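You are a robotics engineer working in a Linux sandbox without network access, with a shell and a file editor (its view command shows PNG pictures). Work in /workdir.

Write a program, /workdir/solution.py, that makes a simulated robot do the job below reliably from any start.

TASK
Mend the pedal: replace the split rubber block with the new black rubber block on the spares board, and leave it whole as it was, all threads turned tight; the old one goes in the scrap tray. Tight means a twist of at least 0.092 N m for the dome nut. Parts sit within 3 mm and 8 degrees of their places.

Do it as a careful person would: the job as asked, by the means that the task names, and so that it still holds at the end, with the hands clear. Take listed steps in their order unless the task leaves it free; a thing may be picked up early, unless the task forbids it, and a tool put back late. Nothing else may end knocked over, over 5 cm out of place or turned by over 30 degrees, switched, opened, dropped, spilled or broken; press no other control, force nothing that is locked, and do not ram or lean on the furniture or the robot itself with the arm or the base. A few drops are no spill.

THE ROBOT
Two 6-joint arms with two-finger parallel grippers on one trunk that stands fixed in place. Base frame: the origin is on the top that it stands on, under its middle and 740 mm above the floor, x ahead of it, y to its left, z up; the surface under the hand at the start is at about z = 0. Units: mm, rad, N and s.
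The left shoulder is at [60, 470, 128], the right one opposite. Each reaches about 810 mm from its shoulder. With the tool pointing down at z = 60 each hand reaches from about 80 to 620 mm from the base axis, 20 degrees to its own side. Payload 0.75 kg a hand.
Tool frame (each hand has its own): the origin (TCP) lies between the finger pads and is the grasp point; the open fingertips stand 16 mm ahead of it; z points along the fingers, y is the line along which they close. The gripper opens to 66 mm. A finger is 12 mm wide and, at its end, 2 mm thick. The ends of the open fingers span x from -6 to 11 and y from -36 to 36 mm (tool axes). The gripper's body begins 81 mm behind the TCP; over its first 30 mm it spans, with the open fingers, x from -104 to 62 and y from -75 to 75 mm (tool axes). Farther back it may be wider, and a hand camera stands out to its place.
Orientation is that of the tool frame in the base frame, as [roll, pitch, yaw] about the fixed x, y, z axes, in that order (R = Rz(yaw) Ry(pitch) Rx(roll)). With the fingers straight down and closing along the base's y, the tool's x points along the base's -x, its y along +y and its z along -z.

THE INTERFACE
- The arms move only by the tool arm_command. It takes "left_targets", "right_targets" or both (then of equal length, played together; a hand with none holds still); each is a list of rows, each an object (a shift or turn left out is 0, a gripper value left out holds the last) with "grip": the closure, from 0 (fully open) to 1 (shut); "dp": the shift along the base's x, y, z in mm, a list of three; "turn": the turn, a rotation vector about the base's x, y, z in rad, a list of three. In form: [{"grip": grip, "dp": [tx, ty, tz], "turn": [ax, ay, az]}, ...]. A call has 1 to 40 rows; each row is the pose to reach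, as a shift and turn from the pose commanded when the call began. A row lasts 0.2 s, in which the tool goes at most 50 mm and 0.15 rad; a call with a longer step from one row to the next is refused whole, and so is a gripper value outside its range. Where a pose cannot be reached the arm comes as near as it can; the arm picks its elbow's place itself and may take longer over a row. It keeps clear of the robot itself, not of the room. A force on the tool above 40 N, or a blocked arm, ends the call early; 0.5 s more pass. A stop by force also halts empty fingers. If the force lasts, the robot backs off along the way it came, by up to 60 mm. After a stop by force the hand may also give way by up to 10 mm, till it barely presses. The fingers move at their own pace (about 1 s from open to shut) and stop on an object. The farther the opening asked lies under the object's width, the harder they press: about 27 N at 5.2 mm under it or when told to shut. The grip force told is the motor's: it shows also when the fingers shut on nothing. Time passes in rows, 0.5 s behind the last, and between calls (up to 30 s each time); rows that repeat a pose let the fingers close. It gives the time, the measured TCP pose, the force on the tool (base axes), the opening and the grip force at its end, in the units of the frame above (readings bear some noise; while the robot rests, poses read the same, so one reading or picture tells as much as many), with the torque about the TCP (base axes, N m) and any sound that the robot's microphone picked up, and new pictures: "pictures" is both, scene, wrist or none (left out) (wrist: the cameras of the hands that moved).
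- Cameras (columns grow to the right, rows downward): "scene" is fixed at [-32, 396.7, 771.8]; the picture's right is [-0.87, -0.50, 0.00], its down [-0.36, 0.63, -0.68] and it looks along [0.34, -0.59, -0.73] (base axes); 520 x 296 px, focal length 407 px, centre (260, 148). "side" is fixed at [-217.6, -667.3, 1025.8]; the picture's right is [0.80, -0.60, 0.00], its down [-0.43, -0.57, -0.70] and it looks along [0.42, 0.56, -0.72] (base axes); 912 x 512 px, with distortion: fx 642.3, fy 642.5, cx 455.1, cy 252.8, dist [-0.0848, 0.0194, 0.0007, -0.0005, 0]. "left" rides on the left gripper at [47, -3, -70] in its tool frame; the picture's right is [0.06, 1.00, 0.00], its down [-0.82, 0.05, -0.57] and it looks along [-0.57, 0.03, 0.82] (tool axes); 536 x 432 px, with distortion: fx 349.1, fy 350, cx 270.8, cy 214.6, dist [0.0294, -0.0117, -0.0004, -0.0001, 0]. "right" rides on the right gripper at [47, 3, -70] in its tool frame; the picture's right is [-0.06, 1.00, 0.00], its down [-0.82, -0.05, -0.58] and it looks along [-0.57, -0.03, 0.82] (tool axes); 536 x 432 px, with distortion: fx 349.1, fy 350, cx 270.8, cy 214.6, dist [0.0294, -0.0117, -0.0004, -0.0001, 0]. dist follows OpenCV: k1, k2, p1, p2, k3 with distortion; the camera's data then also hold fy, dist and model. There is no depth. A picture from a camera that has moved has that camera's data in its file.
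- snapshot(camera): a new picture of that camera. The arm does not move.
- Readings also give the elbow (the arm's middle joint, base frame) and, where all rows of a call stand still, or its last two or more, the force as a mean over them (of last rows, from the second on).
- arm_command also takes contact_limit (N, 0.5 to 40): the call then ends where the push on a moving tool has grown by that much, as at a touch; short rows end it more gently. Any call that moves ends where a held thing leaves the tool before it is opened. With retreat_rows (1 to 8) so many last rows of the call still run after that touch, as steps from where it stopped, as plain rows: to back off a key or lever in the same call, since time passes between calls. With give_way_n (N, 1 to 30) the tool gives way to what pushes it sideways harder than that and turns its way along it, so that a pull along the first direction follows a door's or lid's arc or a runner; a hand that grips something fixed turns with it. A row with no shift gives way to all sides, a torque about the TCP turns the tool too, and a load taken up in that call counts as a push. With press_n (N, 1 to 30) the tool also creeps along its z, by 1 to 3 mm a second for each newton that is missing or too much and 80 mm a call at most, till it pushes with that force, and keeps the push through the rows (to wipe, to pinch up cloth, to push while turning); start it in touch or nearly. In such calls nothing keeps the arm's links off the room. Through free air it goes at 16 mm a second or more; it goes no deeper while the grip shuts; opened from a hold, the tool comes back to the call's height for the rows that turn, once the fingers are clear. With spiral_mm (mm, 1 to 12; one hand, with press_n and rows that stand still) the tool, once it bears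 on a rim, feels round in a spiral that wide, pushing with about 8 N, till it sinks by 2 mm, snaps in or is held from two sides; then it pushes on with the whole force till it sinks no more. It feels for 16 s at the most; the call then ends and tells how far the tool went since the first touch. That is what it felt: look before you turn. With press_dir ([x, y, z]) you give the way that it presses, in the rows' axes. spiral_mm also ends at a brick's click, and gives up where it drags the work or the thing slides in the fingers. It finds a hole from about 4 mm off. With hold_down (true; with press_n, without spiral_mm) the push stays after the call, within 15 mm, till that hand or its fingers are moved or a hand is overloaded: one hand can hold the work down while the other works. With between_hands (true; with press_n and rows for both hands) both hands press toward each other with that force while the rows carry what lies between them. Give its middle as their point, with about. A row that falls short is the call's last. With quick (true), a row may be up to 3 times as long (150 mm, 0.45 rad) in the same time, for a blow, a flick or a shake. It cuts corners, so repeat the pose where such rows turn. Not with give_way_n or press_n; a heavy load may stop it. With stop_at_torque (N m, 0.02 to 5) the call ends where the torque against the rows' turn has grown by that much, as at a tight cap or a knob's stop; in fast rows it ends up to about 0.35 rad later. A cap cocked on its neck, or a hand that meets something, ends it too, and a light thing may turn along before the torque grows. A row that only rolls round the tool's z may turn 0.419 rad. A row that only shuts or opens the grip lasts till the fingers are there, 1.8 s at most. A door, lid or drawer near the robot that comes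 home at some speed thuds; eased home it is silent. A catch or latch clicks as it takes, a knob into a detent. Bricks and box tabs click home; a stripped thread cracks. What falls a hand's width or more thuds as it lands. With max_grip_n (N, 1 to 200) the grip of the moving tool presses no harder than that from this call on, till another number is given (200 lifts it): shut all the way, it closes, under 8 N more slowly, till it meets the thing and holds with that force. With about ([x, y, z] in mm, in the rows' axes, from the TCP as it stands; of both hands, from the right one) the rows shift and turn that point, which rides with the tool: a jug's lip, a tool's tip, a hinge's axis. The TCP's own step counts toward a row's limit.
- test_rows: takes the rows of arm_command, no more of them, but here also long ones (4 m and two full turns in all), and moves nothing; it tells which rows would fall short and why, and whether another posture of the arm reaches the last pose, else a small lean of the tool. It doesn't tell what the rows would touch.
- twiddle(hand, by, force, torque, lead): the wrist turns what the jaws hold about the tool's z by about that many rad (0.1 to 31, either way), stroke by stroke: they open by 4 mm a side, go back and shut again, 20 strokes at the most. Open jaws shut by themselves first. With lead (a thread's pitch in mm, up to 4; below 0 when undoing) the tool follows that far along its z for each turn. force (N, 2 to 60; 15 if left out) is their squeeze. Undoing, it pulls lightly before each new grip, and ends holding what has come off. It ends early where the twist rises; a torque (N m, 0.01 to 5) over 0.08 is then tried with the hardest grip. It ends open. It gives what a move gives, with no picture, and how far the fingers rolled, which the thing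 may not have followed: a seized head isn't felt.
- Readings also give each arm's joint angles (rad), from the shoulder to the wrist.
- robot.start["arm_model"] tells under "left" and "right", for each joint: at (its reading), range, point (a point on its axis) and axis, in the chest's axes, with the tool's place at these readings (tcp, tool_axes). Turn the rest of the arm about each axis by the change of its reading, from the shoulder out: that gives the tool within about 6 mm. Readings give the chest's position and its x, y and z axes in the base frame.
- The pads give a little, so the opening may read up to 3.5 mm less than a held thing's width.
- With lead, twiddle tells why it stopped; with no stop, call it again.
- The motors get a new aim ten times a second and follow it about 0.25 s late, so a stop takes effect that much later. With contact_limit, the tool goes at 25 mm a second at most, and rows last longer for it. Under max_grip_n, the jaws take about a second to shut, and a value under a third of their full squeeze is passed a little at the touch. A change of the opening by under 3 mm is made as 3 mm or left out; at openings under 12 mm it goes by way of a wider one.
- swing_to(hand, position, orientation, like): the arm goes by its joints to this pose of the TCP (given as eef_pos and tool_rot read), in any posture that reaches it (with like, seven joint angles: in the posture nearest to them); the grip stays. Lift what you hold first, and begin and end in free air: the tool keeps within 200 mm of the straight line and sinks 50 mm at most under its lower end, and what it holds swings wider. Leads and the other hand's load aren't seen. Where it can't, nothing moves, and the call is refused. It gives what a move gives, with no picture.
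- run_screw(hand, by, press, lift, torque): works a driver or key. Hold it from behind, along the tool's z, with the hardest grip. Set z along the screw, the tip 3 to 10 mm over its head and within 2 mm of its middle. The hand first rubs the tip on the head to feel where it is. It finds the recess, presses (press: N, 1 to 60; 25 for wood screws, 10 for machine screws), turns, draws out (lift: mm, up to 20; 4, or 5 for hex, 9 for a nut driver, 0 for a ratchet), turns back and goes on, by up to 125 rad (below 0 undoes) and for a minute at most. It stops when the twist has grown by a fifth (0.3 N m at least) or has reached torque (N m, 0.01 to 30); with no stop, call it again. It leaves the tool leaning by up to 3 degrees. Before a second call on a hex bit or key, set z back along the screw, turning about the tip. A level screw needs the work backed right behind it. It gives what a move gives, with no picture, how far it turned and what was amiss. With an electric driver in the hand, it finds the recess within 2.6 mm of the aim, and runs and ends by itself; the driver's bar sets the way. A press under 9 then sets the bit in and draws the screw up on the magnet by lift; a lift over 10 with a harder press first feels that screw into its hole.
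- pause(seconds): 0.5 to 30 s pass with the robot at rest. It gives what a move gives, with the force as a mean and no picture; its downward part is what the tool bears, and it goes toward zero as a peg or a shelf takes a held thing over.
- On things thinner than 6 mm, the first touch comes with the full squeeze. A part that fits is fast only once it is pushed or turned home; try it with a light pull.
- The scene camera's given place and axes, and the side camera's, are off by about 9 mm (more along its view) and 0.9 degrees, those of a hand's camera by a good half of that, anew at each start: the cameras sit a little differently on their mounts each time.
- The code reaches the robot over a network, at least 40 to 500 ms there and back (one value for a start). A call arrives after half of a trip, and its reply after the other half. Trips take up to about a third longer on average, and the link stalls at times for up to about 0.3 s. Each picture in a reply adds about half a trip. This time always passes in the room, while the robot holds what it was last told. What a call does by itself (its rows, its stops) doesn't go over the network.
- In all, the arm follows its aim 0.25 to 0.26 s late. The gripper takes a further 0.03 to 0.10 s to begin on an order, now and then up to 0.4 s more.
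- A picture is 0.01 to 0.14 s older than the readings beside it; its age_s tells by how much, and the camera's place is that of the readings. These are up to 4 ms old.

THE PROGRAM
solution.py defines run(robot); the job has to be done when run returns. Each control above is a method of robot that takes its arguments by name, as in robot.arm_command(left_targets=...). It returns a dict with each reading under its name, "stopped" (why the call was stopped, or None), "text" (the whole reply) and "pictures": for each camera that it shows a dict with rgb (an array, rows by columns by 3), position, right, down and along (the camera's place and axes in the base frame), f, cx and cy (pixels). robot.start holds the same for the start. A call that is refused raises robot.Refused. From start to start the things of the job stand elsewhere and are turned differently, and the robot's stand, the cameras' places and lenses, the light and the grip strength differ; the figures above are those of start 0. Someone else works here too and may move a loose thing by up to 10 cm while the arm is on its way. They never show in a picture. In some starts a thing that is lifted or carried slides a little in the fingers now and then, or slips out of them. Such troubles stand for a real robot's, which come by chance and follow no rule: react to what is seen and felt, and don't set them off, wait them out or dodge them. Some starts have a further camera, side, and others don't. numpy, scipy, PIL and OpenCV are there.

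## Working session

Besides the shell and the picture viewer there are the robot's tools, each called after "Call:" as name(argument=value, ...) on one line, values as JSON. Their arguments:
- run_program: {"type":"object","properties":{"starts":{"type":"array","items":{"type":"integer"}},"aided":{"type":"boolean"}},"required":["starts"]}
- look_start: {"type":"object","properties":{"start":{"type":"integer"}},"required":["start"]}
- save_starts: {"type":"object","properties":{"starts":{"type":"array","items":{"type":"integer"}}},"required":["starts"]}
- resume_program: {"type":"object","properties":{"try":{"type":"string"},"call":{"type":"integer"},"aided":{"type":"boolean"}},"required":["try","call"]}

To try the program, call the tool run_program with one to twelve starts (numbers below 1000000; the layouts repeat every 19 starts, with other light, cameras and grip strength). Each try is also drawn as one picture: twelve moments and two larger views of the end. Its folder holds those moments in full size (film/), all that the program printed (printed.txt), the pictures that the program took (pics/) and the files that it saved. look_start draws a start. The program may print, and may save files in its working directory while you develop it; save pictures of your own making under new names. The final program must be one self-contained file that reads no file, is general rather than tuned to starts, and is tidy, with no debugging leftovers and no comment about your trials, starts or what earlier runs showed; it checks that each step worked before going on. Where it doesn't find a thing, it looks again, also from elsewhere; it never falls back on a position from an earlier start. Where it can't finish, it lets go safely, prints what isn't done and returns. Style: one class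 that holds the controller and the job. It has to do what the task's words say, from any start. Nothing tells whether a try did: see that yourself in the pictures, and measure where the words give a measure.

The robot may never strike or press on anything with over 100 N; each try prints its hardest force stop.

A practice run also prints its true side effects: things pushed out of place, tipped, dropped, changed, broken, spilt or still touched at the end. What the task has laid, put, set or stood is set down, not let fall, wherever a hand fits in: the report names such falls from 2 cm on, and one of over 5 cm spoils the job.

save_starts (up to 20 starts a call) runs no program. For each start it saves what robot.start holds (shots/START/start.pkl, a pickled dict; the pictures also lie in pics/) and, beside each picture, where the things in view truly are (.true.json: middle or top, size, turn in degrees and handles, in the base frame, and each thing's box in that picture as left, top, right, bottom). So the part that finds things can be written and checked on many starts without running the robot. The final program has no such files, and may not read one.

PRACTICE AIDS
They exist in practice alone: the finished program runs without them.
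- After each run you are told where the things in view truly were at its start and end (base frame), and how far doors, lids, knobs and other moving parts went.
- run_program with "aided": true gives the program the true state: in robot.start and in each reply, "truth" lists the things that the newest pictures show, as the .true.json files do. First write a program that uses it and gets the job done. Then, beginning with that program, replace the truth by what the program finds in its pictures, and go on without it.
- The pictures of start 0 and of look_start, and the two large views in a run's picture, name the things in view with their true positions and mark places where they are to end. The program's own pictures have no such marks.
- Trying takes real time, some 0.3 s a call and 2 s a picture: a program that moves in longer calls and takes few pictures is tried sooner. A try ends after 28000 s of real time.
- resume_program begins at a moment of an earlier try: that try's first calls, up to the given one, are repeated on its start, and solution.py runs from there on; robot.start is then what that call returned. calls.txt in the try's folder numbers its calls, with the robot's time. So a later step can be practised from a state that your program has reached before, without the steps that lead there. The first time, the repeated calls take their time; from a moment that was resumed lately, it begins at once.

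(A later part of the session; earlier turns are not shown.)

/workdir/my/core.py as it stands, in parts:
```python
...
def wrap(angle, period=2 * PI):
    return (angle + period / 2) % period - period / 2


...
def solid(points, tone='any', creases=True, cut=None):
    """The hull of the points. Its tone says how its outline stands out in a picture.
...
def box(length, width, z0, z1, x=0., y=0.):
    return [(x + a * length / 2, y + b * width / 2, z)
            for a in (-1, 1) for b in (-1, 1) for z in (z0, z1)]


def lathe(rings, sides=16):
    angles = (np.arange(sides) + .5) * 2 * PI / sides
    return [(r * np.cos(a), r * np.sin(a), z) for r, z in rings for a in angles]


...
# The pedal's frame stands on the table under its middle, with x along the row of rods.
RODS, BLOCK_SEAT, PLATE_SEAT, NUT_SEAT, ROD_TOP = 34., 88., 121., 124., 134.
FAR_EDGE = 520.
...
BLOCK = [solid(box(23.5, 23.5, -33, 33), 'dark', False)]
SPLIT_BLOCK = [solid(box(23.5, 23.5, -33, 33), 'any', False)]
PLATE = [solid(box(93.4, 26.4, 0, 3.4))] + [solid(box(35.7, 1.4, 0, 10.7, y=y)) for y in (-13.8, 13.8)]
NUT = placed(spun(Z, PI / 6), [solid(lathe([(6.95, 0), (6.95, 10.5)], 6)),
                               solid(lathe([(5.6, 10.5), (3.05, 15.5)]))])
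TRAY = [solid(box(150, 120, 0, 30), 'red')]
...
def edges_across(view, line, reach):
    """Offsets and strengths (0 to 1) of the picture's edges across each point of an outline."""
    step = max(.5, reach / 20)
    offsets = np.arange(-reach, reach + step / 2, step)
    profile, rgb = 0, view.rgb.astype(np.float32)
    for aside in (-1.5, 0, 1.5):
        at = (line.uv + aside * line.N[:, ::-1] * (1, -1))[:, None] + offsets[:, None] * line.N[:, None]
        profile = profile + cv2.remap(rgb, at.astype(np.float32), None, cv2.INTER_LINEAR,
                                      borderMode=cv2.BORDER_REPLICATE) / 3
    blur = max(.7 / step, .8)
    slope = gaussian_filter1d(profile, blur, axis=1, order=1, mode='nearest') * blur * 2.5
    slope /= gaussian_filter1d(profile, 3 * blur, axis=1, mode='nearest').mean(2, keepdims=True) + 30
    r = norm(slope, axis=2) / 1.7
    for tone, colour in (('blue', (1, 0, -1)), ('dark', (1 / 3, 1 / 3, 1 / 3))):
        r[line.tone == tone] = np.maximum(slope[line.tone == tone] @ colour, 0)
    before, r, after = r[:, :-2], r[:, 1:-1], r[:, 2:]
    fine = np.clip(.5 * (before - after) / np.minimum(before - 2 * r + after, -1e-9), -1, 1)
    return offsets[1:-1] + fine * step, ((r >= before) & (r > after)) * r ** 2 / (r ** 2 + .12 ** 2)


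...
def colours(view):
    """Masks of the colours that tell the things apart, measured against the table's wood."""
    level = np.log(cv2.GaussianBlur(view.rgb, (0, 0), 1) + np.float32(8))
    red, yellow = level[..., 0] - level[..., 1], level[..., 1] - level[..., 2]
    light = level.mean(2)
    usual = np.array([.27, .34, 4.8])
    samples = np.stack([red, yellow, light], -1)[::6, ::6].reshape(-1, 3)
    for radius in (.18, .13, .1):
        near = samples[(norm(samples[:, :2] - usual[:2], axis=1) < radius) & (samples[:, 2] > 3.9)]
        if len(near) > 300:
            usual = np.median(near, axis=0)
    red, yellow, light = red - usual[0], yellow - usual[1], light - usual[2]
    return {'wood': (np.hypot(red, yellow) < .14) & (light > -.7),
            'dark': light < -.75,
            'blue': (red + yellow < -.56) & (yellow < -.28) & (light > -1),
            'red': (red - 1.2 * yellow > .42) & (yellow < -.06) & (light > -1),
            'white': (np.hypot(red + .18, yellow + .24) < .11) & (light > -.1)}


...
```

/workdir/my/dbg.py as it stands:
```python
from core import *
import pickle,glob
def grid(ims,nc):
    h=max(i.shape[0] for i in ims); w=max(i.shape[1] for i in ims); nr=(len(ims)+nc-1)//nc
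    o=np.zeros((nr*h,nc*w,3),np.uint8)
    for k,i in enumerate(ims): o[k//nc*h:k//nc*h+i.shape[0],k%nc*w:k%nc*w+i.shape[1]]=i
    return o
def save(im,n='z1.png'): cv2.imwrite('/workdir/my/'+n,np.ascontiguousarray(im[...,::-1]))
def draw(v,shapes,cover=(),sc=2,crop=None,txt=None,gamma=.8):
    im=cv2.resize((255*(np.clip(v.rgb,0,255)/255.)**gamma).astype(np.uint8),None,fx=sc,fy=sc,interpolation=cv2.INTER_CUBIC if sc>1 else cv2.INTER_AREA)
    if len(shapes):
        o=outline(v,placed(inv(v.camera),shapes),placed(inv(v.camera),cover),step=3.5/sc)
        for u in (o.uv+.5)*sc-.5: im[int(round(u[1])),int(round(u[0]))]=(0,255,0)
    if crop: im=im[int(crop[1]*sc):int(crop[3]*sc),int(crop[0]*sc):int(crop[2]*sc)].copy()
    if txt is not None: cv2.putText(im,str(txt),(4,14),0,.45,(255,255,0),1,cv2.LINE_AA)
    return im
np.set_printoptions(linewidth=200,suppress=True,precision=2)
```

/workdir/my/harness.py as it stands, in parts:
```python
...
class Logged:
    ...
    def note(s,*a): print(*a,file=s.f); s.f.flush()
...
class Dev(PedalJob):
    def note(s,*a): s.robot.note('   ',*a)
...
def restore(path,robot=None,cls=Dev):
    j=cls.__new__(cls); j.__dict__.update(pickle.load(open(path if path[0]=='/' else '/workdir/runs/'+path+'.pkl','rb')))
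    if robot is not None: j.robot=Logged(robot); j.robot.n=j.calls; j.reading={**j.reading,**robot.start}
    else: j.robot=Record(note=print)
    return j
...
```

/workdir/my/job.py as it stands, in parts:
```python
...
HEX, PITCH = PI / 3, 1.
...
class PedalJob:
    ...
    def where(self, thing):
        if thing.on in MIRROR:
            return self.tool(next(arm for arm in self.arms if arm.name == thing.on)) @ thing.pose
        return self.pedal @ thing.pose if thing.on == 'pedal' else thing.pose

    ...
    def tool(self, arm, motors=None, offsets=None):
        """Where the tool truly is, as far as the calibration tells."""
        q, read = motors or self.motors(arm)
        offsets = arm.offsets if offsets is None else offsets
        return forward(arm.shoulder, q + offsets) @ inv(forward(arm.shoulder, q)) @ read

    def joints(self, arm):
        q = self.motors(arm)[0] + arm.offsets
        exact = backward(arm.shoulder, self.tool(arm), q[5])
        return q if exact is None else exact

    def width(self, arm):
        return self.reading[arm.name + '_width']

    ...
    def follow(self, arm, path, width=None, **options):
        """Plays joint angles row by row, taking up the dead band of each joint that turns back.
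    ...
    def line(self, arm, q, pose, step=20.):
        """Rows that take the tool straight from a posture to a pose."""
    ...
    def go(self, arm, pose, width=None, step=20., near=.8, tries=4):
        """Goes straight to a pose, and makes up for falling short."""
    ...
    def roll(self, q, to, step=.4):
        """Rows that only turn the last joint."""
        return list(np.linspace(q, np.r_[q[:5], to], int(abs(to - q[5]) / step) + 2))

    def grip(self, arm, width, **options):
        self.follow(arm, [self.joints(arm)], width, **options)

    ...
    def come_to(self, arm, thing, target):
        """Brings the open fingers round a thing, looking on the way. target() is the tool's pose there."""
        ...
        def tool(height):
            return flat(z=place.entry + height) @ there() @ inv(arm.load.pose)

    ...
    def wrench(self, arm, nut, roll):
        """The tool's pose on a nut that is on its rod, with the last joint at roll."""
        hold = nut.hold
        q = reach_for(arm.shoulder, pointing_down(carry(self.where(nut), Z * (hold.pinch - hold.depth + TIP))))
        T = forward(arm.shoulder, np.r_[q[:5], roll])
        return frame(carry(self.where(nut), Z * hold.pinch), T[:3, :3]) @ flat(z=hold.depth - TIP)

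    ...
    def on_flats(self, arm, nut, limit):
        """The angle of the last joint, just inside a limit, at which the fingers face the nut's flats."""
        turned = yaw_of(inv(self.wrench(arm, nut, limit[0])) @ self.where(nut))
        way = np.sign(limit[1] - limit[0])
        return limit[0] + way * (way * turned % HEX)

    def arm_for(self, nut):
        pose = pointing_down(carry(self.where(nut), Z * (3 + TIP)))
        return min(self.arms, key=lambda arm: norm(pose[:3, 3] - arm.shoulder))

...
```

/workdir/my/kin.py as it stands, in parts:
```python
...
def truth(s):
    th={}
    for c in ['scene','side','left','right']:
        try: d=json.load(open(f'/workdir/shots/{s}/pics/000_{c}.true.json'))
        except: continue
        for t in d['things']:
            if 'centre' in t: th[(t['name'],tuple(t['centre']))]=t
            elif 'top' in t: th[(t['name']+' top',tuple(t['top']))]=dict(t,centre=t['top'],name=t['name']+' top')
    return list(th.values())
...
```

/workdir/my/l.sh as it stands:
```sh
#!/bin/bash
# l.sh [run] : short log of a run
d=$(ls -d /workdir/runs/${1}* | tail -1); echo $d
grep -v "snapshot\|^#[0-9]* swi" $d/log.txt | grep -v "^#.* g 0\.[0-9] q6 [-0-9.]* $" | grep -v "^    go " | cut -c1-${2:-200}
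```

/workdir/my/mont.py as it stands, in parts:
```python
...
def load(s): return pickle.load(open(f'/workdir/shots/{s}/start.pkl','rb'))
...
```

```bash
cd /workdir; cat > solution.py <<'EOF'
import sys; sys.path.insert(0,'/workdir/my')
from harness import *
def run(robot):
    j=restore('013_start4/ready',robot)
    nut=j.nuts[0]; a=j.arm_for(nut)
    lim=(0.,1.)
    j.come_to(a,nut,lambda:j.wrench(a,nut,j.on_flats(a,nut,lim)))
    def tn():
        o=j.robot.snapshot(camera=a.name)['truth']; c=j.where(nut)[:2,3]
        return min([t for t in o if t['name']=='dome nut' and 'centre' in t],key=lambda t:norm(np.array(t['centre'][:2])-c))
    y0=tn()['yaw']; q0=j.joints(a)[5]; y=y0
    j.note('start',tn())
    for way,n in ((-1,8),(1,14)):
      for k in range(n):
        r=q0+wrap(np.radians(y0-y),HEX)
        j.follow(a,j.roll(j.joints(a),r))
        if norm(gap(j.wrench(a,nut,r),j.tool(a))[:3])>1.2: j.go(a,j.wrench(a,nut,r),near=1.,tries=3)
        j.grip(a,0); out=[(j.reading[a.name+'_wrist_torque'][2],j.width(a))]
        for m in range(3):
            q=j.joints(a); j.follow(a,j.roll(q,q[5]+.07*way,.05)); out.append((j.reading[a.name+'_wrist_torque'][2],j.width(a)))
        F=j.reading[a.name+'_wrist_force']; j.grip(a,22)
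        t=tn()
        j.note(way,y,'->',t['yaw'],t['centre'],out,F); y=t['yaw']
EOF
```

```text
(no output)
```

Call:
resume_program(try="013_start4", call=55, aided=true)

```text
start 4: the program ran to its end; ended at 324 s after 182 calls; force stops 0; side effects: none; picture: runs/021_start4/film.png
truly, at the start (base frame, mm): pedal holder middle [243.0, 34.0, 67.0], turned -91.0 degrees; black rubber block middle [243.0, 68.0, 88.0], turned -91.0 degrees; black rubber block middle [364.0, 129.0, 33.0], turned 45.0 degrees; pedal end plate middle [243.0, 34.0, 126.0], turned -91.0 degrees; dome nut middle [243.0, 68.0, 132.0], turned -91.0 degrees; dome nut middle [242.0, 0.0, 132.0], turned -91.0 degrees; split rubber block middle [242.0, 0.0, 88.0], turned -91.0 degrees; scrap tray top [290.0, -138.0, 4.0], turned -80.0 degrees; scrap tray middle [290.0, -138.0, 15.0], turned -80.0 degrees; spares board middle [243.0, 216.0, 16.0], turned -83.0 degrees; pedal leaflet middle [538.0, -8.0, 133.0], turned -82.0 degrees; folded orange t-shirt middle [359.0, 457.0, 31.0], turned -89.0 degrees; folded orange t-shirt middle [368.0, 462.0, 10.0], turned -91.0 degrees
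truly, at the end (base frame, mm): pedal holder middle [243.0, 34.0, 67.0], turned -91.0 degrees; black rubber block middle [243.0, 68.0, 88.0], turned -91.0 degrees; black rubber block middle [364.0, 129.0, 33.0], turned 45.0 degrees; pedal end plate middle [243.0, 34.0, 126.0], turned -91.0 degrees; dome nut middle [243.0, 68.0, 132.0], turned -90.0 degrees; dome nut middle [242.0, 0.0, 132.0], turned -135.0 degrees; split rubber block middle [242.0, 0.0, 88.0], turned -91.0 degrees; scrap tray top [290.0, -138.0, 4.0], turned -80.0 degrees; scrap tray middle [290.0, -138.0, 15.0], turned -80.0 degrees; spares board middle [243.0, 216.0, 16.0], turned -83.0 degrees; folded orange t-shirt middle [359.0, 457.0, 31.0], turned -89.0 degrees; pedal leaflet middle [538.0, -8.0, 133.0], turned -82.0 degrees; folded orange t-shirt middle [368.0, 462.0, 10.0], turned -91.0 degrees; blue shorts middle [622.0, 417.0, 34.0], its own corners (two of the hem, then the upper outer ends) [[573.0, 425.0, 1.0], [580.0, 306.0, 1.0], [687.0, 295.0, 4.0], [713.0, 443.0, 3.0]], the middle of its top edge [642.0, 338.0, 1.0], 18% lying open
```

```bash
cd /workdir; my/l.sh 021 260 | grep -v "^#" | head -40
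```

```text
/workdir/runs/021_start4
    pedal 0.57 417 [-0.15  0.18  0.26 -0.11  0.1   0.03]
    pedal 0.56 436 [-0.32 -0.2  -0.43  0.12 -0.2   0.1 ]
    start {'name': 'dome nut', 'centre': [242.0, 0.0, 132.0], 'size': [12.0, 14.0, 16.0], 'yaw': -91.0, 'tilt': 0, 'foot_top_z': [124.0, 139.0]}
    -1 -91.0 -> -79.0 [242.0, 0.0, 132.0] [(0.01, 10.8), (-0.07, 10.8), (-0.03, 10.8), (-0.02, 10.8)] [-0.3, -3.3, 0.5]
    -1 -79.0 -> -67.0 [242.0, 0.0, 132.0] [(0.0, 10.8), (-0.02, 10.8), (-0.04, 10.8), (-0.02, 10.8)] [0.2, -1.6, -0.4]
    -1 -67.0 -> -55.0 [242.0, 0.0, 132.0] [(0.02, 10.8), (0.01, 10.8), (-0.04, 10.8), (-0.03, 10.8)] [-0.7, -2.2, -0.3]
    -1 -55.0 -> -43.0 [242.0, 0.0, 132.0] [(-0.03, 10.8), (-0.02, 10.8), (-0.04, 10.8), (-0.02, 10.8)] [-0.9, -1.3, 0.3]
    -1 -43.0 -> -31.0 [242.0, 0.0, 132.0] [(0.0, 11.2), (-0.01, 11.2), (0.0, 11.2), (-0.01, 11.2)] [-0.4, -0.8, 0.1]
    -1 -31.0 -> -19.0 [242.0, 0.0, 132.0] [(-0.01, 10.8), (-0.07, 10.8), (-0.02, 10.8), (-0.05, 10.8)] [-1.7, -5.0, 0.3]
    -1 -19.0 -> -8.0 [242.0, 0.0, 132.0] [(-0.01, 10.8), (-0.05, 10.8), (0.0, 10.8), (0.0, 10.8)] [0.4, -0.4, 0.4]
    -1 -8.0 -> 4.0 [242.0, 0.0, 132.0] [(0.01, 10.8), (-0.06, 10.8), (-0.01, 10.8), (-0.05, 10.8)] [0.0, -0.2, 0.6]
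    1 4.0 -> -7.0 [242.0, 0.0, 132.0] [(0.01, 10.8), (0.01, 10.8), (0.05, 10.8), (0.0, 10.8)] [1.4, 2.0, 0.4]
    1 -7.0 -> -19.0 [242.0, 0.0, 132.0] [(0.01, 10.8), (0.04, 10.8), (0.03, 10.8), (0.02, 10.8)] [-0.4, 0.8, -0.2]
    1 -19.0 -> -31.0 [242.0, 0.0, 132.0] [(0.01, 10.8), (0.01, 10.8), (0.02, 10.8), (0.02, 10.8)] [0.1, 1.8, 0.3]
    1 -31.0 -> -43.0 [242.0, 0.0, 132.0] [(0.0, 10.8), (0.02, 10.8), (0.02, 10.8), (0.05, 10.8)] [0.9, 2.3, 1.0]
    1 -43.0 -> -55.0 [242.0, 0.0, 132.0] [(0.0, 10.8), (0.05, 10.8), (-0.01, 10.8), (-0.03, 10.8)] [0.9, 0.4, -0.4]
    1 -55.0 -> -66.0 [242.0, 0.0, 132.0] [(-0.02, 10.8), (-0.01, 10.8), (0.04, 10.8), (0.03, 10.8)] [1.4, 1.6, 0.4]
    1 -66.0 -> -78.0 [242.0, 0.0, 132.0] [(0.03, 10.8), (0.05, 10.8), (0.02, 10.8), (0.04, 10.8)] [0.7, -2.0, -1.8]
    1 -78.0 -> -89.0 [242.0, 0.0, 132.0] [(0.04, 10.8), (0.06, 10.8), (0.04, 10.8), (0.07, 10.8)] [-1.5, -4.6, -1.6]
    1 -89.0 -> -100.0 [242.0, 0.0, 132.0] [(0.02, 10.8), (0.06, 10.8), (0.06, 10.8), (0.05, 10.8)] [-0.3, -0.7, 6.7]
    1 -100.0 -> -108.0 [242.0, 0.0, 132.0] [(-0.02, 10.8), (0.18, 10.8), (0.11, 11.2), (0.24, 11.2)] [0.1, -2.3, -0.1]
    1 -108.0 -> -115.0 [242.0, 0.0, 132.0] [(0.01, 11.2), (0.17, 11.2), (0.2, 11.2), (0.37, 11.2)] [-2.9, -6.5, 0.0]
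    1 -115.0 -> -121.0 [242.0, 0.0, 132.0] [(0.0, 11.2), (0.24, 11.2), (0.29, 11.2), (0.28, 11.2)] [-1.4, -5.6, 0.4]
    1 -121.0 -> -125.0 [242.0, 0.0, 132.0] [(0.0, 11.2), (0.28, 11.2), (0.33, 11.2), (0.22, 11.5)] [-1.8, -5.5, 0.1]
    1 -125.0 -> -135.0 [242.0, 0.0, 132.0] [(-0.04, 11.2), (0.27, 11.2), (0.26, 11.5), (0.02, 11.2)] [-1.3, -1.6, 1.5]
```

```bash
cd /workdir; ls runs/014_start4/pics | head -50; cat runs/014_start4/log.txt | grep -n "snapshot" | head -20; cat my/v.py
```

```text
246_right.json
246_right.png
248_right.json
248_right.png
252_left.json
252_left.png
256_right.json
256_right.png
259_right.json
259_right.png
262_right.json
262_right.png
268_right.json
268_right.png
272_right.json
272_right.png
276_right.json
276_right.png
282_left.json
282_left.png
285_left.json
285_left.png
288_left.json
288_left.png
295_left.json
295_left.png
300_left.json
300_left.png
304_left.json
304_left.png
311_left.json
311_left.png
312_scene.json
312_scene.png
317_right.json
317_right.png
319_right.json
319_right.png
324_right.json
324_right.png
333_right.json
333_right.png
336_right.json
336_right.png
341_right.json
341_right.png
347_right.json
347_right.png
348_scene.json
348_scene.png
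2:#211 snapshot {'camera': 'right'} 
7:#214 snapshot {'camera': 'left'} 
23:#218 snapshot {'camera': 'right'} 
29:#221 snapshot {'camera': 'right'} 
35:#224 snapshot {'camera': 'right'} 
42:#229 snapshot {'camera': 'right'} 
52:#233 snapshot {'camera': 'right'} 
60:#237 snapshot {'camera': 'right'} 
70:#242 snapshot {'camera': 'left'} 
76:#245 snapshot {'camera': 'left'} 
82:#248 snapshot {'camera': 'left'} 
93:#255 snapshot {'camera': 'left'} 
105:#260 snapshot {'camera': 'left'} 
115:#264 snapshot {'camera': 'left'} 
127:#270 snapshot {'camera': 'left'} 
129:#271 snapshot {'camera': 'scene'} 
139:#276 snapshot {'camera': 'right'} 
143:#278 snapshot {'camera': 'right'} 
153:#283 snapshot {'camera': 'right'} 
166:#291 snapshot {'camera': 'right'} 
from dbg import *
import sys
# v.py run cam ncol x0 y0 x1 y1 scale [idx | a:b:c over the sorted list]
d=sorted(glob.glob(f'/workdir/runs/{sys.argv[1]}*'))[0]
cam=sys.argv[2]; nc=int(sys.argv[3]); x0,y0,x1,y1=map(int,sys.argv[4:8]); sc=float(sys.argv[8])
al=sorted(glob.glob(f'{d}/pics/*_{cam}.png'),key=lambda f:int(f.split('/')[-1].split('_')[0])); fs=[]
for i in sys.argv[9:]:
    fs+=al[slice(*[int(x) if x else None for x in i.split(':')])] if ':' in i else [f'{d}/pics/{int(i):03d}_{cam}.png']
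ims=[]
for f in fs or al:
    i=cv2.imread(f)[y0:y1,x0:x1,::-1]; i=cv2.resize(i,None,fx=sc,fy=sc,interpolation=cv2.INTER_CUBIC if sc>1 else cv2.INTER_AREA)
    cv2.putText(i,f.split('/')[-1].split('_')[0],(5,20),0,.6,(255,255,0),2); ims.append(i)
save(grid(ims,nc))
```

```bash
cd /workdir/my; python - <<'EOF'
from dbg import *
d='/workdir/runs/014_start4/pics/'
ims=[cv2.imread(d+f)[...,::-1] for f in ('246_right.png','248_right.png','276_right.png','317_right.png','324_right.png')]
s=cv2.imread(d+'312_scene.png')[...,::-1]
ims.append(s)
save(grid(ims,3))
EOF
```

```text
(no output)
```

View /workdir/my/z1.png

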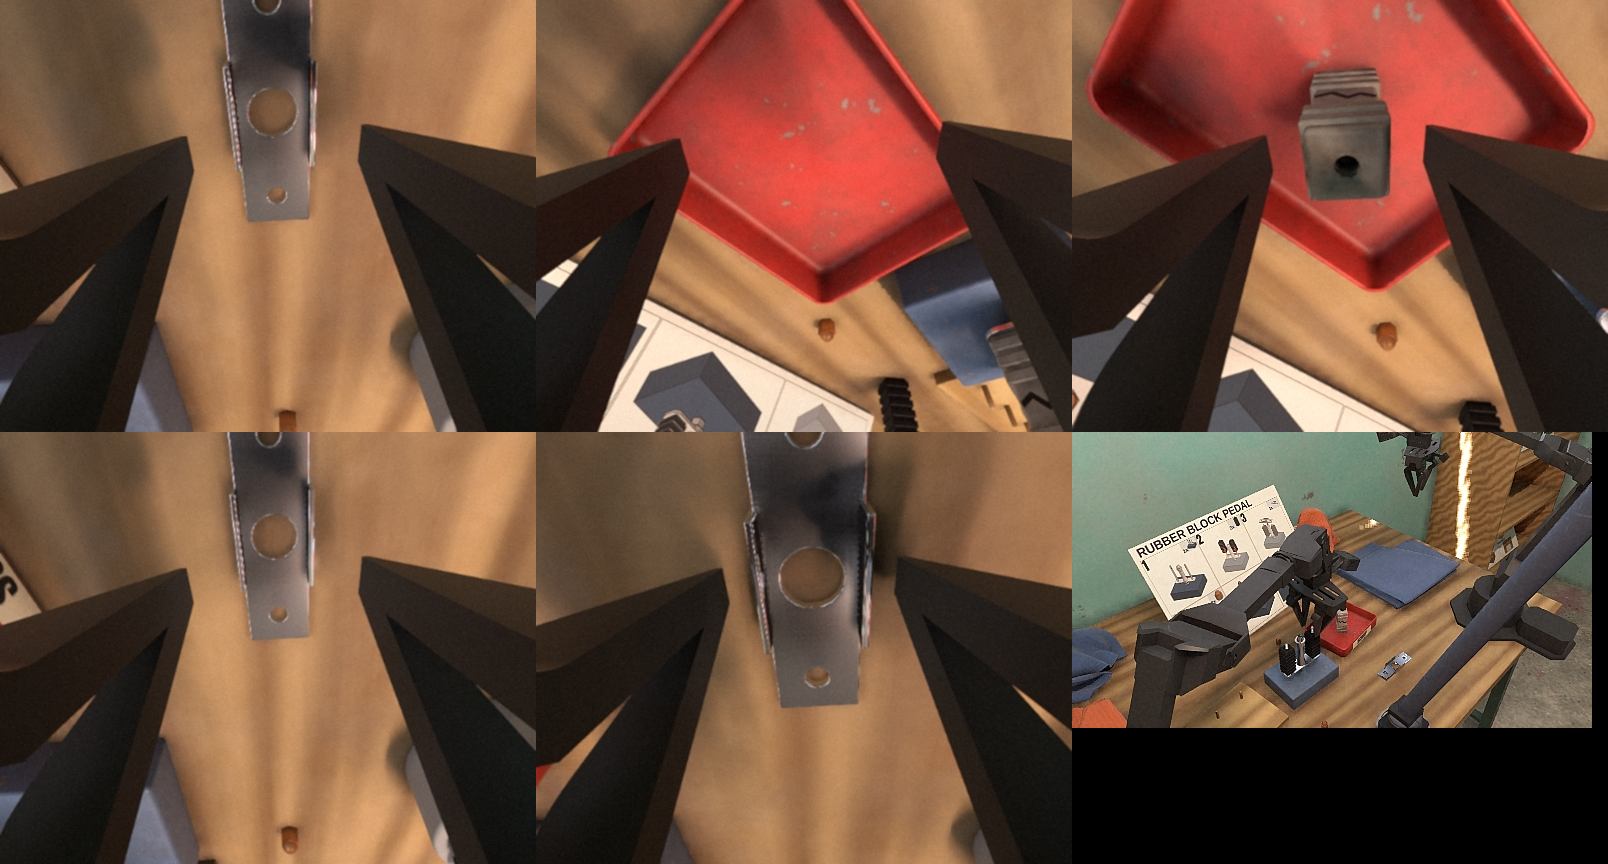

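```bash
cd /workdir/my; python - <<'EOF'
from dbg import *
import json
ims=[]
for s in range(19):
    best=None
    for c in ('left','right','side'):
        try: d=json.load(open(f'/workdir/shots/{s}/pics/000_{c}.true.json'))
        except: continue
        for t in d['things']:
            if t['name']=='pedal holder' and 'box' in t:
                b=t['box']; a=(b[2]-b[0])*(b[3]-b[1])
                n=sum(u['name']=='dome nut' for u in d['things'])
                if best is None or (n,a)>best[0]: best=((n,a),c,b)
    if best is None: print(s,[ (t['name'],list(t)) for t in d['things']][:2]); continue
    _,c,b=best; im=cv2.imread(f'/workdir/shots/{s}/pics/000_{c}.png')[...,::-1]
    b=[int(x) for x in b]; cr=im[max(0,b[1]-15):b[3]+5,max(0,b[0]-10):b[2]+10]
    k=240/max(cr.shape[:2]); cr=cv2.resize(cr,None,fx=k,fy=k,interpolation=cv2.INTER_CUBIC); cv2.putText(cr,str(s),(3,15),0,.5,(255,255,0),1); ims.append(cr)
save(grid(ims,7))
EOF
```

```text
(no output)
```

View /workdir/my/z1.png

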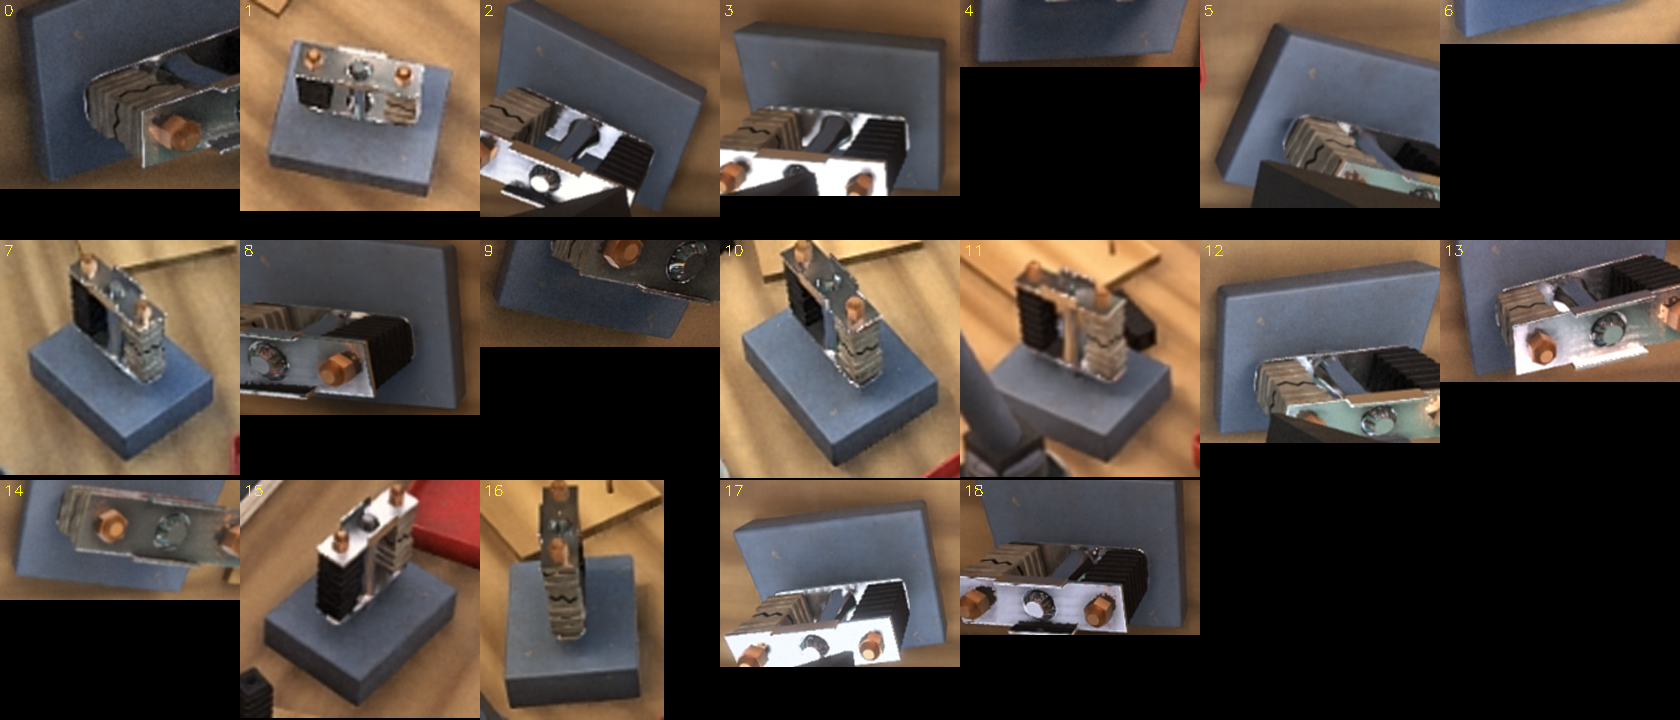

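```bash
cd /workdir; ls runs/015_start4/pics runs/013_start4/pics | grep png | tr '\n' ' '; my/l.sh 015 170 | grep -v "^#"; my/l.sh 013 170 | grep -v "^#" | grep -v "cal \|undo" | head -70
```

```text
000_left.png 000_right.png 000_scene.png 000_side.png 005_left.png 007_left.png 009_left.png 012_left.png 016_right.png 018_right.png 021_right.png 023_right.png 028_left.png 031_left.png 033_left.png 036_left.png 039_left.png 041_left.png 044_left.png 046_left.png 052_right.png 055_right.png 058_right.png 060_right.png 063_right.png 065_right.png 068_right.png 070_right.png 077_right.png 080_right.png 138_right.png 142_right.png 146_right.png 147_right.png 153_left.png 156_left.png 206_left.png 211_left.png 215_left.png 216_left.png 222_right.png 225_right.png 230_right.png 237_right.png 241_right.png 245_right.png 350_scene.png 354_right.png 356_right.png 361_right.png 366_right.png 371_right.png 373_right.png 376_right.png /workdir/runs/015_start4
    see dome nut 0.54 82 [ 0.06  0.17  0.28 -0.01 -0.02 -0.74]
    see dome nut 0.42 94 [-0.61  0.29  0.37  0.03 -0.02  0.32]
    see dome nut 0.43 113 [ 0.63 -0.8  -0.49 -0.05 -0.03  0.13]
    load 0.64 78 [-0.75  0.04  0.25  0.04  0.97 -0.05]
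    pedal 0.59 345 [ 0.27  0.24 -1.03 -0.6  -0.05 -0.18]
    hover [-0.51 -1.36 18.85  1.65 -0.71  0.22]
    load 0.62 78 [-0.09  0.    0.31  0.04  0.66 -0.04]
    pedal 0.57 316 [-0.16 -0.03 -0.55  0.27 -0.63 -0.75]
    hover [ 1.68  1.2  -0.41  0.43  0.04  0.81]
    load 0.62 78 [-0.07 -0.02  0.06  0.02 -0.33 -0.03]
    pedal 0.54 330 [-0.02 -0.05  0.35  0.    0.32  0.48]
    hover [-0.52  0.16 -0.38 -0.29 -0.27 -0.56]
MARK hover after call 329
    lower [-0.37 -0.32  3.15 -0.25  0.04 -0.07] [1.8, 3.5, 2.6]
    [([123.0, 80.0, 8.0], -61.0, 0), ([243.0, 0.0, 138.0], 143.0, 0)]
/workdir/runs/013_start4
    [2.11 3.27 3.6  4.45 1.87 3.07 2.68 3.88] [  0.     7.32  -4.74  34.6   14.59 -14.12]
    [2.16 3.05 3.75 4.73 2.17 2.67 3.19 3.78 2.82 1.24 4.08 0.74 3.42 3.43 1.48 1.93] [-15.29  -3.53   4.79  20.8   38.75  -7.79]
    paler [-1.18 -1.56 -1.59 -0.98 -0.73 -1.24 -1.17]
MARK ready after call 55
    pedal 0.59 400 [-0.58 -0.09  0.04 -0.   -0.09  0.05]
    pedal 0.58 458 [ 0.32  0.23 -0.08  0.13  0.03  0.  ]
    pull [-0.52  0.11 13.99  0.    0.    0.01] [-0.6, -3.6, -1.5]
    load 0.61 82 [-1.04  0.   -0.06 -0.01 -0.51  0.05]
    hover [-0.88 -1.46 13.29 -0.1   0.42  0.08]
    load 0.54 80 [-0.13  0.    0.39  0.    0.75  0.03]
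    hover [ 0.33  0.03 -0.72 -0.73  0.13  0.34]
    lower [ 0.84  0.29  1.72 -0.05  0.12 -0.03] [2.8, 4.7, 4.5]
    see dome nut 0.43 92 [-0.1  -0.31  0.35 -0.01 -0.03 -0.4 ]
    [360.74  -0.02  -0.93] [([243.0, 68.0, 132.0], -90.0, 0), ([365.0, 1.0, 8.0], 0.0, 0)]
MARK nut0 after call 120
    pedal 0.56 500 [ 0.13  0.23 -0.4   0.    0.04 -0.24]
    pedal 0.52 542 [-0.04 -0.4  -0.13 -0.04 -0.08  0.12]
    pull [-0.57  0.58  9.62  0.01  0.    0.01] [-0.3, 0.3, -2.1]
    load 0.41 81 [-0.7   0.11  0.59  0.02  0.43 -0.01]
    hover [ 0.3  -0.54 15.16  0.15  0.15  0.  ]
    load 0.4 81 [-0.1  -0.02  0.06  0.01 -0.17 -0.01]
    hover [ 0.58 -2.26  1.33 -0.37  0.22  0.17]
    lower [-0.79 -0.45  2.67 -0.46 -0.21 -0.2 ] [0.5, 0.5, 9.7]
    see dome nut 0.25 93 [ 0.29 -0.17 -0.   -0.01  0.01  1.36]
    [119.5   79.37  -0.33] [([123.0, 80.0, 8.0], -61.0, 0), ([365.0, 1.0, 8.0], 0.0, 0)]
MARK nut1 after call 182
    grasp end plate right [ 0. -0.  0.] [ 0.   0.  19.2]
    pedal 0.6 374 [-0.28  0.58  0.16 -0.14 -0.03  0.43]
    pedal 0.62 416 [ 0.1  -0.36 -0.21  0.    0.15 -0.1 ]
    pedal 0.65 464 [-0.03 -0.25 -0.05 -0.17 -0.02 -0.08]
    load 0.59 225 [-0.72 -0.18  0.37 -0.13  0.27  0.13]
    hover [-0.23 -0.16 15.03 -0.39 -0.12 -0.13]
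    load 0.57 228 [-0.01 -0.04  0.08 -0.08 -0.07  0.02]
    hover [ 0.67 -0.05 -0.38  0.37 -0.01 -0.1 ]
    lower [-0.44  0.12  2.26  0.2   0.11  0.3 ] [0.5, 0.5, 2.9]
    see end plate 0.61 200 [ 0.42 -0.46 -1.06  0.05  0.12  0.2 ]
MARK plate after call 209
```

```bash
cd /workdir/my; python - <<'EOF'
from dbg import *
fs=['013_start4/pics/147_right','013_start4/pics/216_left','015_start4/pics/354_right','015_start4/pics/361_right','014_start4/pics/248_right','014_start4/pics/276_right']
ims=[];ms=[]
for f in fs:
    rgb=cv2.imread('/workdir/runs/'+f+'.png')[...,::-1].copy()
    level = np.log(cv2.GaussianBlur(rgb, (0, 0), 1) + np.float32(8))
    red, yellow = level[..., 0] - level[..., 1], level[..., 1] - level[..., 2]
    light = level.mean(2)
    usual = np.array([.27, .34, 4.8])
    samples = np.stack([red, yellow, light], -1)[::6, ::6].reshape(-1, 3)
    for radius in (.18, .13, .1):
        near = samples[(norm(samples[:, :2] - usual[:2], axis=1) < radius) & (samples[:, 2] > 3.9)]
        if len(near) > 300: usual = np.median(near, axis=0)
    print(usual)
    r=red-usual[0]; y=yellow-usual[1]; l=light-usual[2]
    ims.append(rgb); 
    g=lambda a,k:np.repeat(np.clip(128+a*k,0,255).astype(np.uint8)[...,None],3,2)
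    ms.append((g(r,400),g(y,400)))
sm=lambda i:cv2.resize(i,None,fx=.55,fy=.55,interpolation=cv2.INTER_AREA)
save(grid([sm(i) for i in ims]+[sm(m[0]) for m in ms]+[sm(m[1]) for m in ms],6))
EOF
```

```text
[0.31 0.35 4.74]
[0.29 0.36 4.85]
[0.29 0.35 4.85]
[0.29 0.32 4.7 ]
[0.3  0.35 4.87]
[0.31 0.36 4.97]
```

View /workdir/my/z1.png

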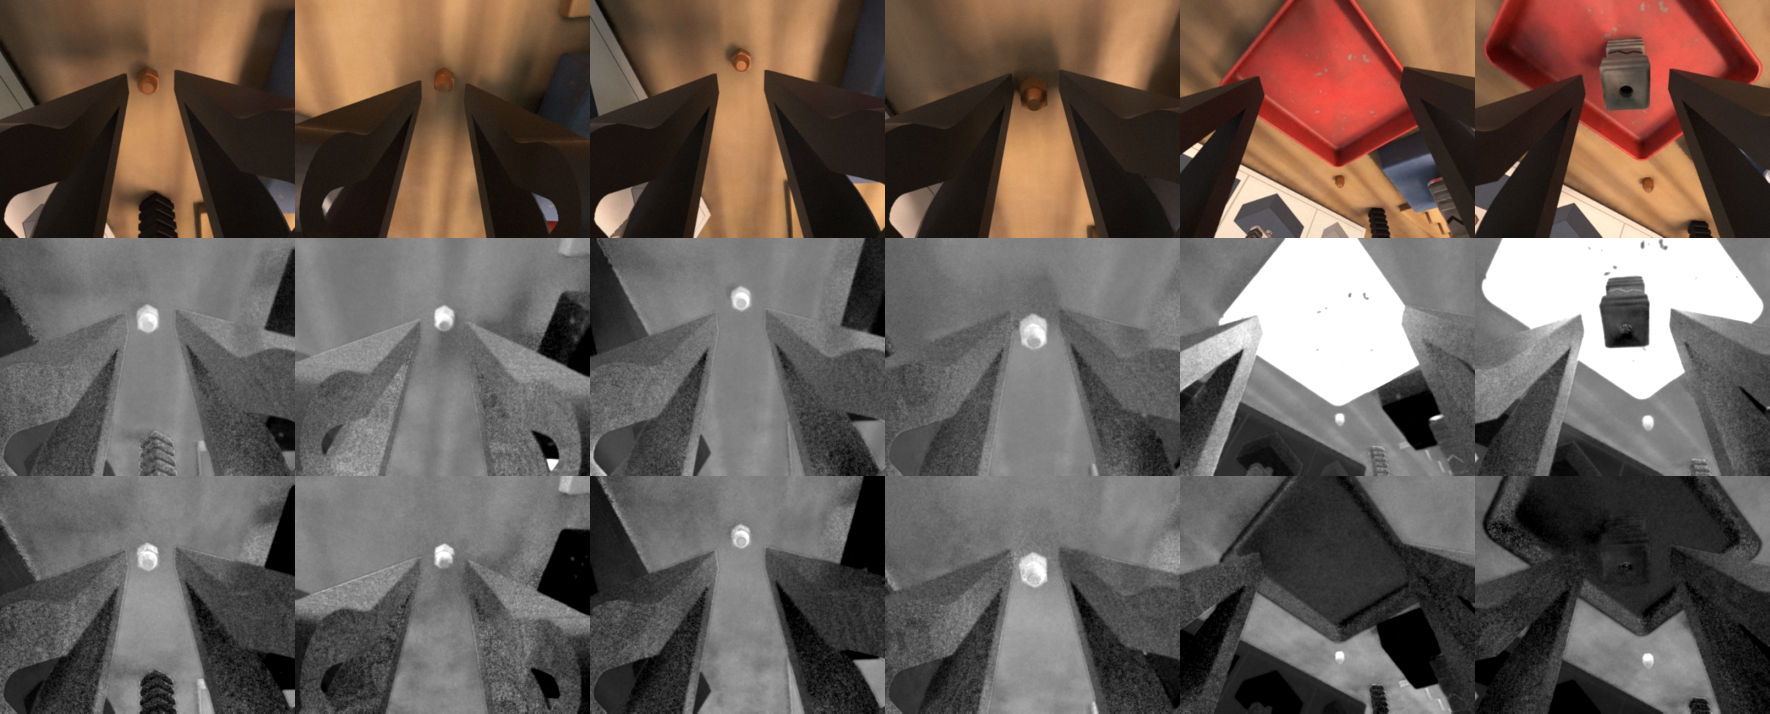

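```bash
cd /workdir; cat runs/*/log.txt | grep -o "q6 [-0-9.]* .*" | cut -d' ' -f3- | sed 's/[-0-9.]\+/N/g' | sort | uniq -c | sort -rn | cut -c1-330 | head -20; cd my; python - <<'EOF'
from kin import *
import collections
names=collections.defaultdict(list)
for s in range(19):
    for t in truth(s):
        if 'size' in t and len(t['size'])==3: names[t['name']].append((s,t['centre'][2]+t['size'][2]/2,t['centre'][:2]))
for n,v in names.items(): print(n,len(v),max(x[1] for x in v))
for s in range(19):
    print(s,[(t['centre'],t['yaw'],t.get('tilt')) for t in truth(s) if (t['name']=='black rubber block' and t['centre'][2]<60) or t['name']=='spares board'])
EOF
```

```text
   1150 
     19 lag N Tz [N, N, N, N] w N [N, N, N] [([N, N, N], N, N)]
     16 lag N Tz N w N N  st axes: [[N, N, N], [N, N, N], [N, N, N]]
     12 left hand out of reach, approached as far as the arm can: row N (row N: joint N at its end (N is at the shoulder); short by N mm and N rad)
      8 lag N Tz N w N N ([([N, N, N], N, N)], [([N, N, N], N, N)]) st axes: [[N, N, N], [N, N, N], [N, N, N]]
      2 stopped in row N (left hand): the held thing left the tool; the commanded pose is now the measured one
      2 fingers rolled: N / strokes: N / stopped: the twist at the wrist rose to the torque asked for
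      2 fingers rolled: N / strokes: N / stopped: the jaws are shut, and hold nothing
      2 fingers rolled: N / strokes: N
      1 stopped in row N (right hand): the torque grew by the amount asked; the commanded pose is now the measured one
      1 stopped in row N (right hand): the held thing left the tool; the commanded pose is now the measured one
      1 stopped in row N (left hand): the force on the tool changed by as much as was asked; the commanded pose now lies on the row's line, as far along as the tool got
      1 fingers rolled: N / strokes: N / stopped: the grip shut on nothing
pedal holder 19 134.0
black rubber block 38 121.0
pedal end plate 19 131.5
dome nut 38 140.0
split rubber block 19 121.0
scrap tray 15 30.0
spares board 18 32.0
pedal leaflet 19 265.5
folded blue shorts 22 32.0
folded orange t-shirt 28 41.5
inner tube box 1 12.0
0 [([365.0, 123.0, 33.0], -129.0, 0), ([252.0, 207.0, 16.0], -88.0, 0)]
1 [([385.0, 148.0, 33.0], -15.0, 0), ([277.0, 221.0, 16.0], -85.0, 0)]
2 [([226.0, 148.0, 45.0], 156.0, 0), ([260.0, 159.0, 16.0], -95.0, 0)]
3 [([207.0, 70.0, 33.0], -92.0, 0), ([248.0, 198.0, 16.0], -83.0, 0)]
4 [([364.0, 129.0, 33.0], 45.0, 0), ([243.0, 216.0, 16.0], -83.0, 0)]
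5 [([224.0, 13.0, 33.0], 48.0, 0), ([264.0, 261.0, 16.0], -84.0, 0)]
6 [([276.0, 128.0, 45.0], 3.0, 0), ([258.0, 212.0, 16.0], -99.0, 0)]
7 [([326.0, 92.0, 33.0], -75.0, 0), ([247.0, 327.0, 16.0], -93.0, 0)]
8 [([266.0, 161.0, 45.0], -133.0, 0), ([264.0, 209.0, 16.0], -87.0, 0)]
9 [([331.0, 283.0, 33.0], -12.0, 0), ([208.0, 262.0, 16.0], -92.0, 0)]
10 [([108.0, 241.0, 12.0], 179.0, 90), ([232.0, 257.0, 16.0], -100.0, 0)]
11 [([224.0, 114.0, 12.0], -12.0, 90), ([246.0, 258.0, 16.0], -91.0, 0)]
12 [([213.0, -25.0, 33.0], -57.0, 0), ([271.0, 228.0, 16.0], -91.0, 0)]
13 [([218.0, 219.0, 45.0], 158.0, 0), ([267.0, 214.0, 16.0], -88.0, 0)]
14 [([300.0, 136.0, 45.0], -29.0, 0), ([282.0, 213.0, 16.0], -97.0, 0)]
15 [([299.0, 66.0, 45.0], -24.0, 0)]
16 [([322.0, 344.0, 33.0], -40.0, 0), ([220.0, 308.0, 16.0], -90.0, 0)]
17 [([282.0, 145.0, 45.0], 86.0, 0), ([282.0, 221.0, 16.0], -97.0, 0)]
18 [([315.0, 190.0, 45.0], -128.0, 0), ([268.0, 223.0, 16.0], -84.0, 0)]
```

```bash
cd /workdir/my; python - <<'EOF'
from dbg import *
import json
ims=[]
for s in range(19):
    best=None
    for c in ('left','right','side','scene'):
        try: d=json.load(open(f'/workdir/shots/{s}/pics/000_{c}.true.json'))
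        except: continue
        for t in d['things']:
            if t['name']=='spares board' and 'box' in t:
                b=t['box']; a=(b[2]-b[0])*(b[3]-b[1])
                if best is None or a>best[0]: best=(a,c,b)
    if best is None: continue
    _,c,b=best; im=cv2.imread(f'/workdir/shots/{s}/pics/000_{c}.png')[...,::-1]
    b=[int(x) for x in b]; cr=im[max(0,b[1]-25):b[3]+5,max(0,b[0]-10):b[2]+10]
    k=230/max(cr.shape[:2]); cr=cv2.resize(cr,None,fx=k,fy=k,interpolation=cv2.INTER_CUBIC); cv2.putText(cr,str(s),(3,15),0,.5,(255,255,0),1); ims.append(cr)
save(grid(ims,7))
EOF
```

```text
(no output)
```

View /workdir/my/z1.png

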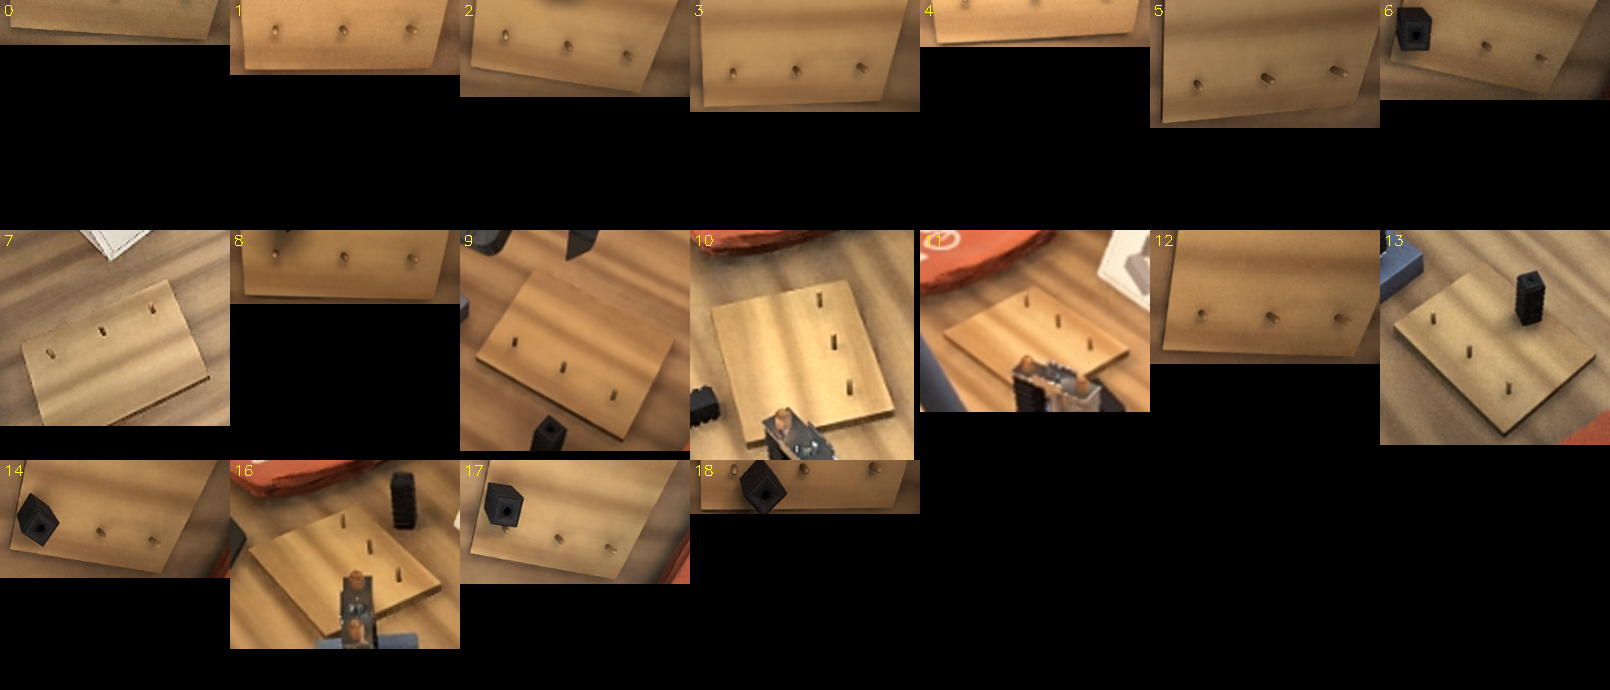

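```bash
cd /workdir/my; cp job.py old/job_a.py; cp core.py old/core_a.py; python - <<'EOF'
import re
s=open('core.py').read()
def rep(a,b,cnt=1):
    global s
    assert s.count(a)>=1,a
    s=s.replace(a,b) if cnt==0 else s.replace(a,b,cnt)
rep("RODS, BLOCK_SEAT, PLATE_SEAT, NUT_SEAT, ROD_TOP = 34., 88., 121., 124., 134.",
    "RODS, BLOCK_SEAT, PLATE_SEAT, NUT_SEAT, NUT_FREE, ROD_TOP = 34., 88., 121., 124., 130.2, 134.")
rep("SPLIT_BLOCK = [solid(box(23.5, 23.5, -33, 33), 'any', False)]","SPLIT_BLOCK = [solid(box(23.5, 23.5, -33, 33), 'grey', False)]")
rep("PLATE = [solid(box(93.4, 26.4, 0, 3.4))] + [solid(box(35.7, 1.4, 0, 10.7, y=y)) for y in (-13.8, 13.8)]",
    "PLATE = [solid(points, 'grey') for points in (box(93.4, 26.4, 0, 3.4), box(35.7, 1.4, 0, 10.7, y=-13.8),\n"
    "                                              box(35.7, 1.4, 0, 10.7, y=13.8))]")
rep("""[solid(lathe([(6.95, 0), (6.95, 10.5)], 6)),
                               solid(lathe([(5.6, 10.5), (3.05, 15.5)]))])""",
"""[solid(lathe([(6.95, 0), (6.95, 10.5)], 6), 'copper'),
                               solid(lathe([(5.6, 10.5), (3.05, 15.5)]), 'copper', False)])""")
rep("""    slope /= gaussian_filter1d(profile, 3 * blur, axis=1, mode='nearest').mean(2, keepdims=True) + 30
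    r = norm(slope, axis=2) / 1.7
""","""    level = gaussian_filter1d(profile, 3 * blur, axis=1, mode='nearest')
    copper = np.maximum(slope / (level + 12) @ (-1, 0, 1), 0)
    slope /= level.mean(2, keepdims=True) + 30
    r = norm(slope, axis=2) / 1.7
    r[line.tone == 'copper'] = copper[line.tone == 'copper']
""")
rep("""            'white': (""","""            'copper': (red + yellow > .22) & (red > .08) & (yellow > .02) & (light > -1.5),
            'grey': red + yellow < -.22,
            'white': (""")
open('core.py','w').write(s)
EOF
cat > t11.py <<'EOF'
from harness import *
import json,core
def load(run,n,cam):
    d=json.load(open(f'/workdir/runs/{run}/pics/{n:03d}_{cam}.json')); return d
print(load('015_start4',354,'right'))
EOF
python t11.py | cut -c1-600
```

```text
{'position': [357.9, -39.2, 131.9], 'right': [-0.9976, 0.0614, -0.0319], 'down': [0.0307, 0.8065, 0.5904], 'along': [0.0621, 0.588, -0.8065], 'f': 349.1, 'cx': 270.8, 'cy': 214.6, 'fy': 350.0, 'dist': [0.0294, -0.0117, -0.0004, -0.0001, 0], 'model': 'radial', 'age_s': 0.02}
```

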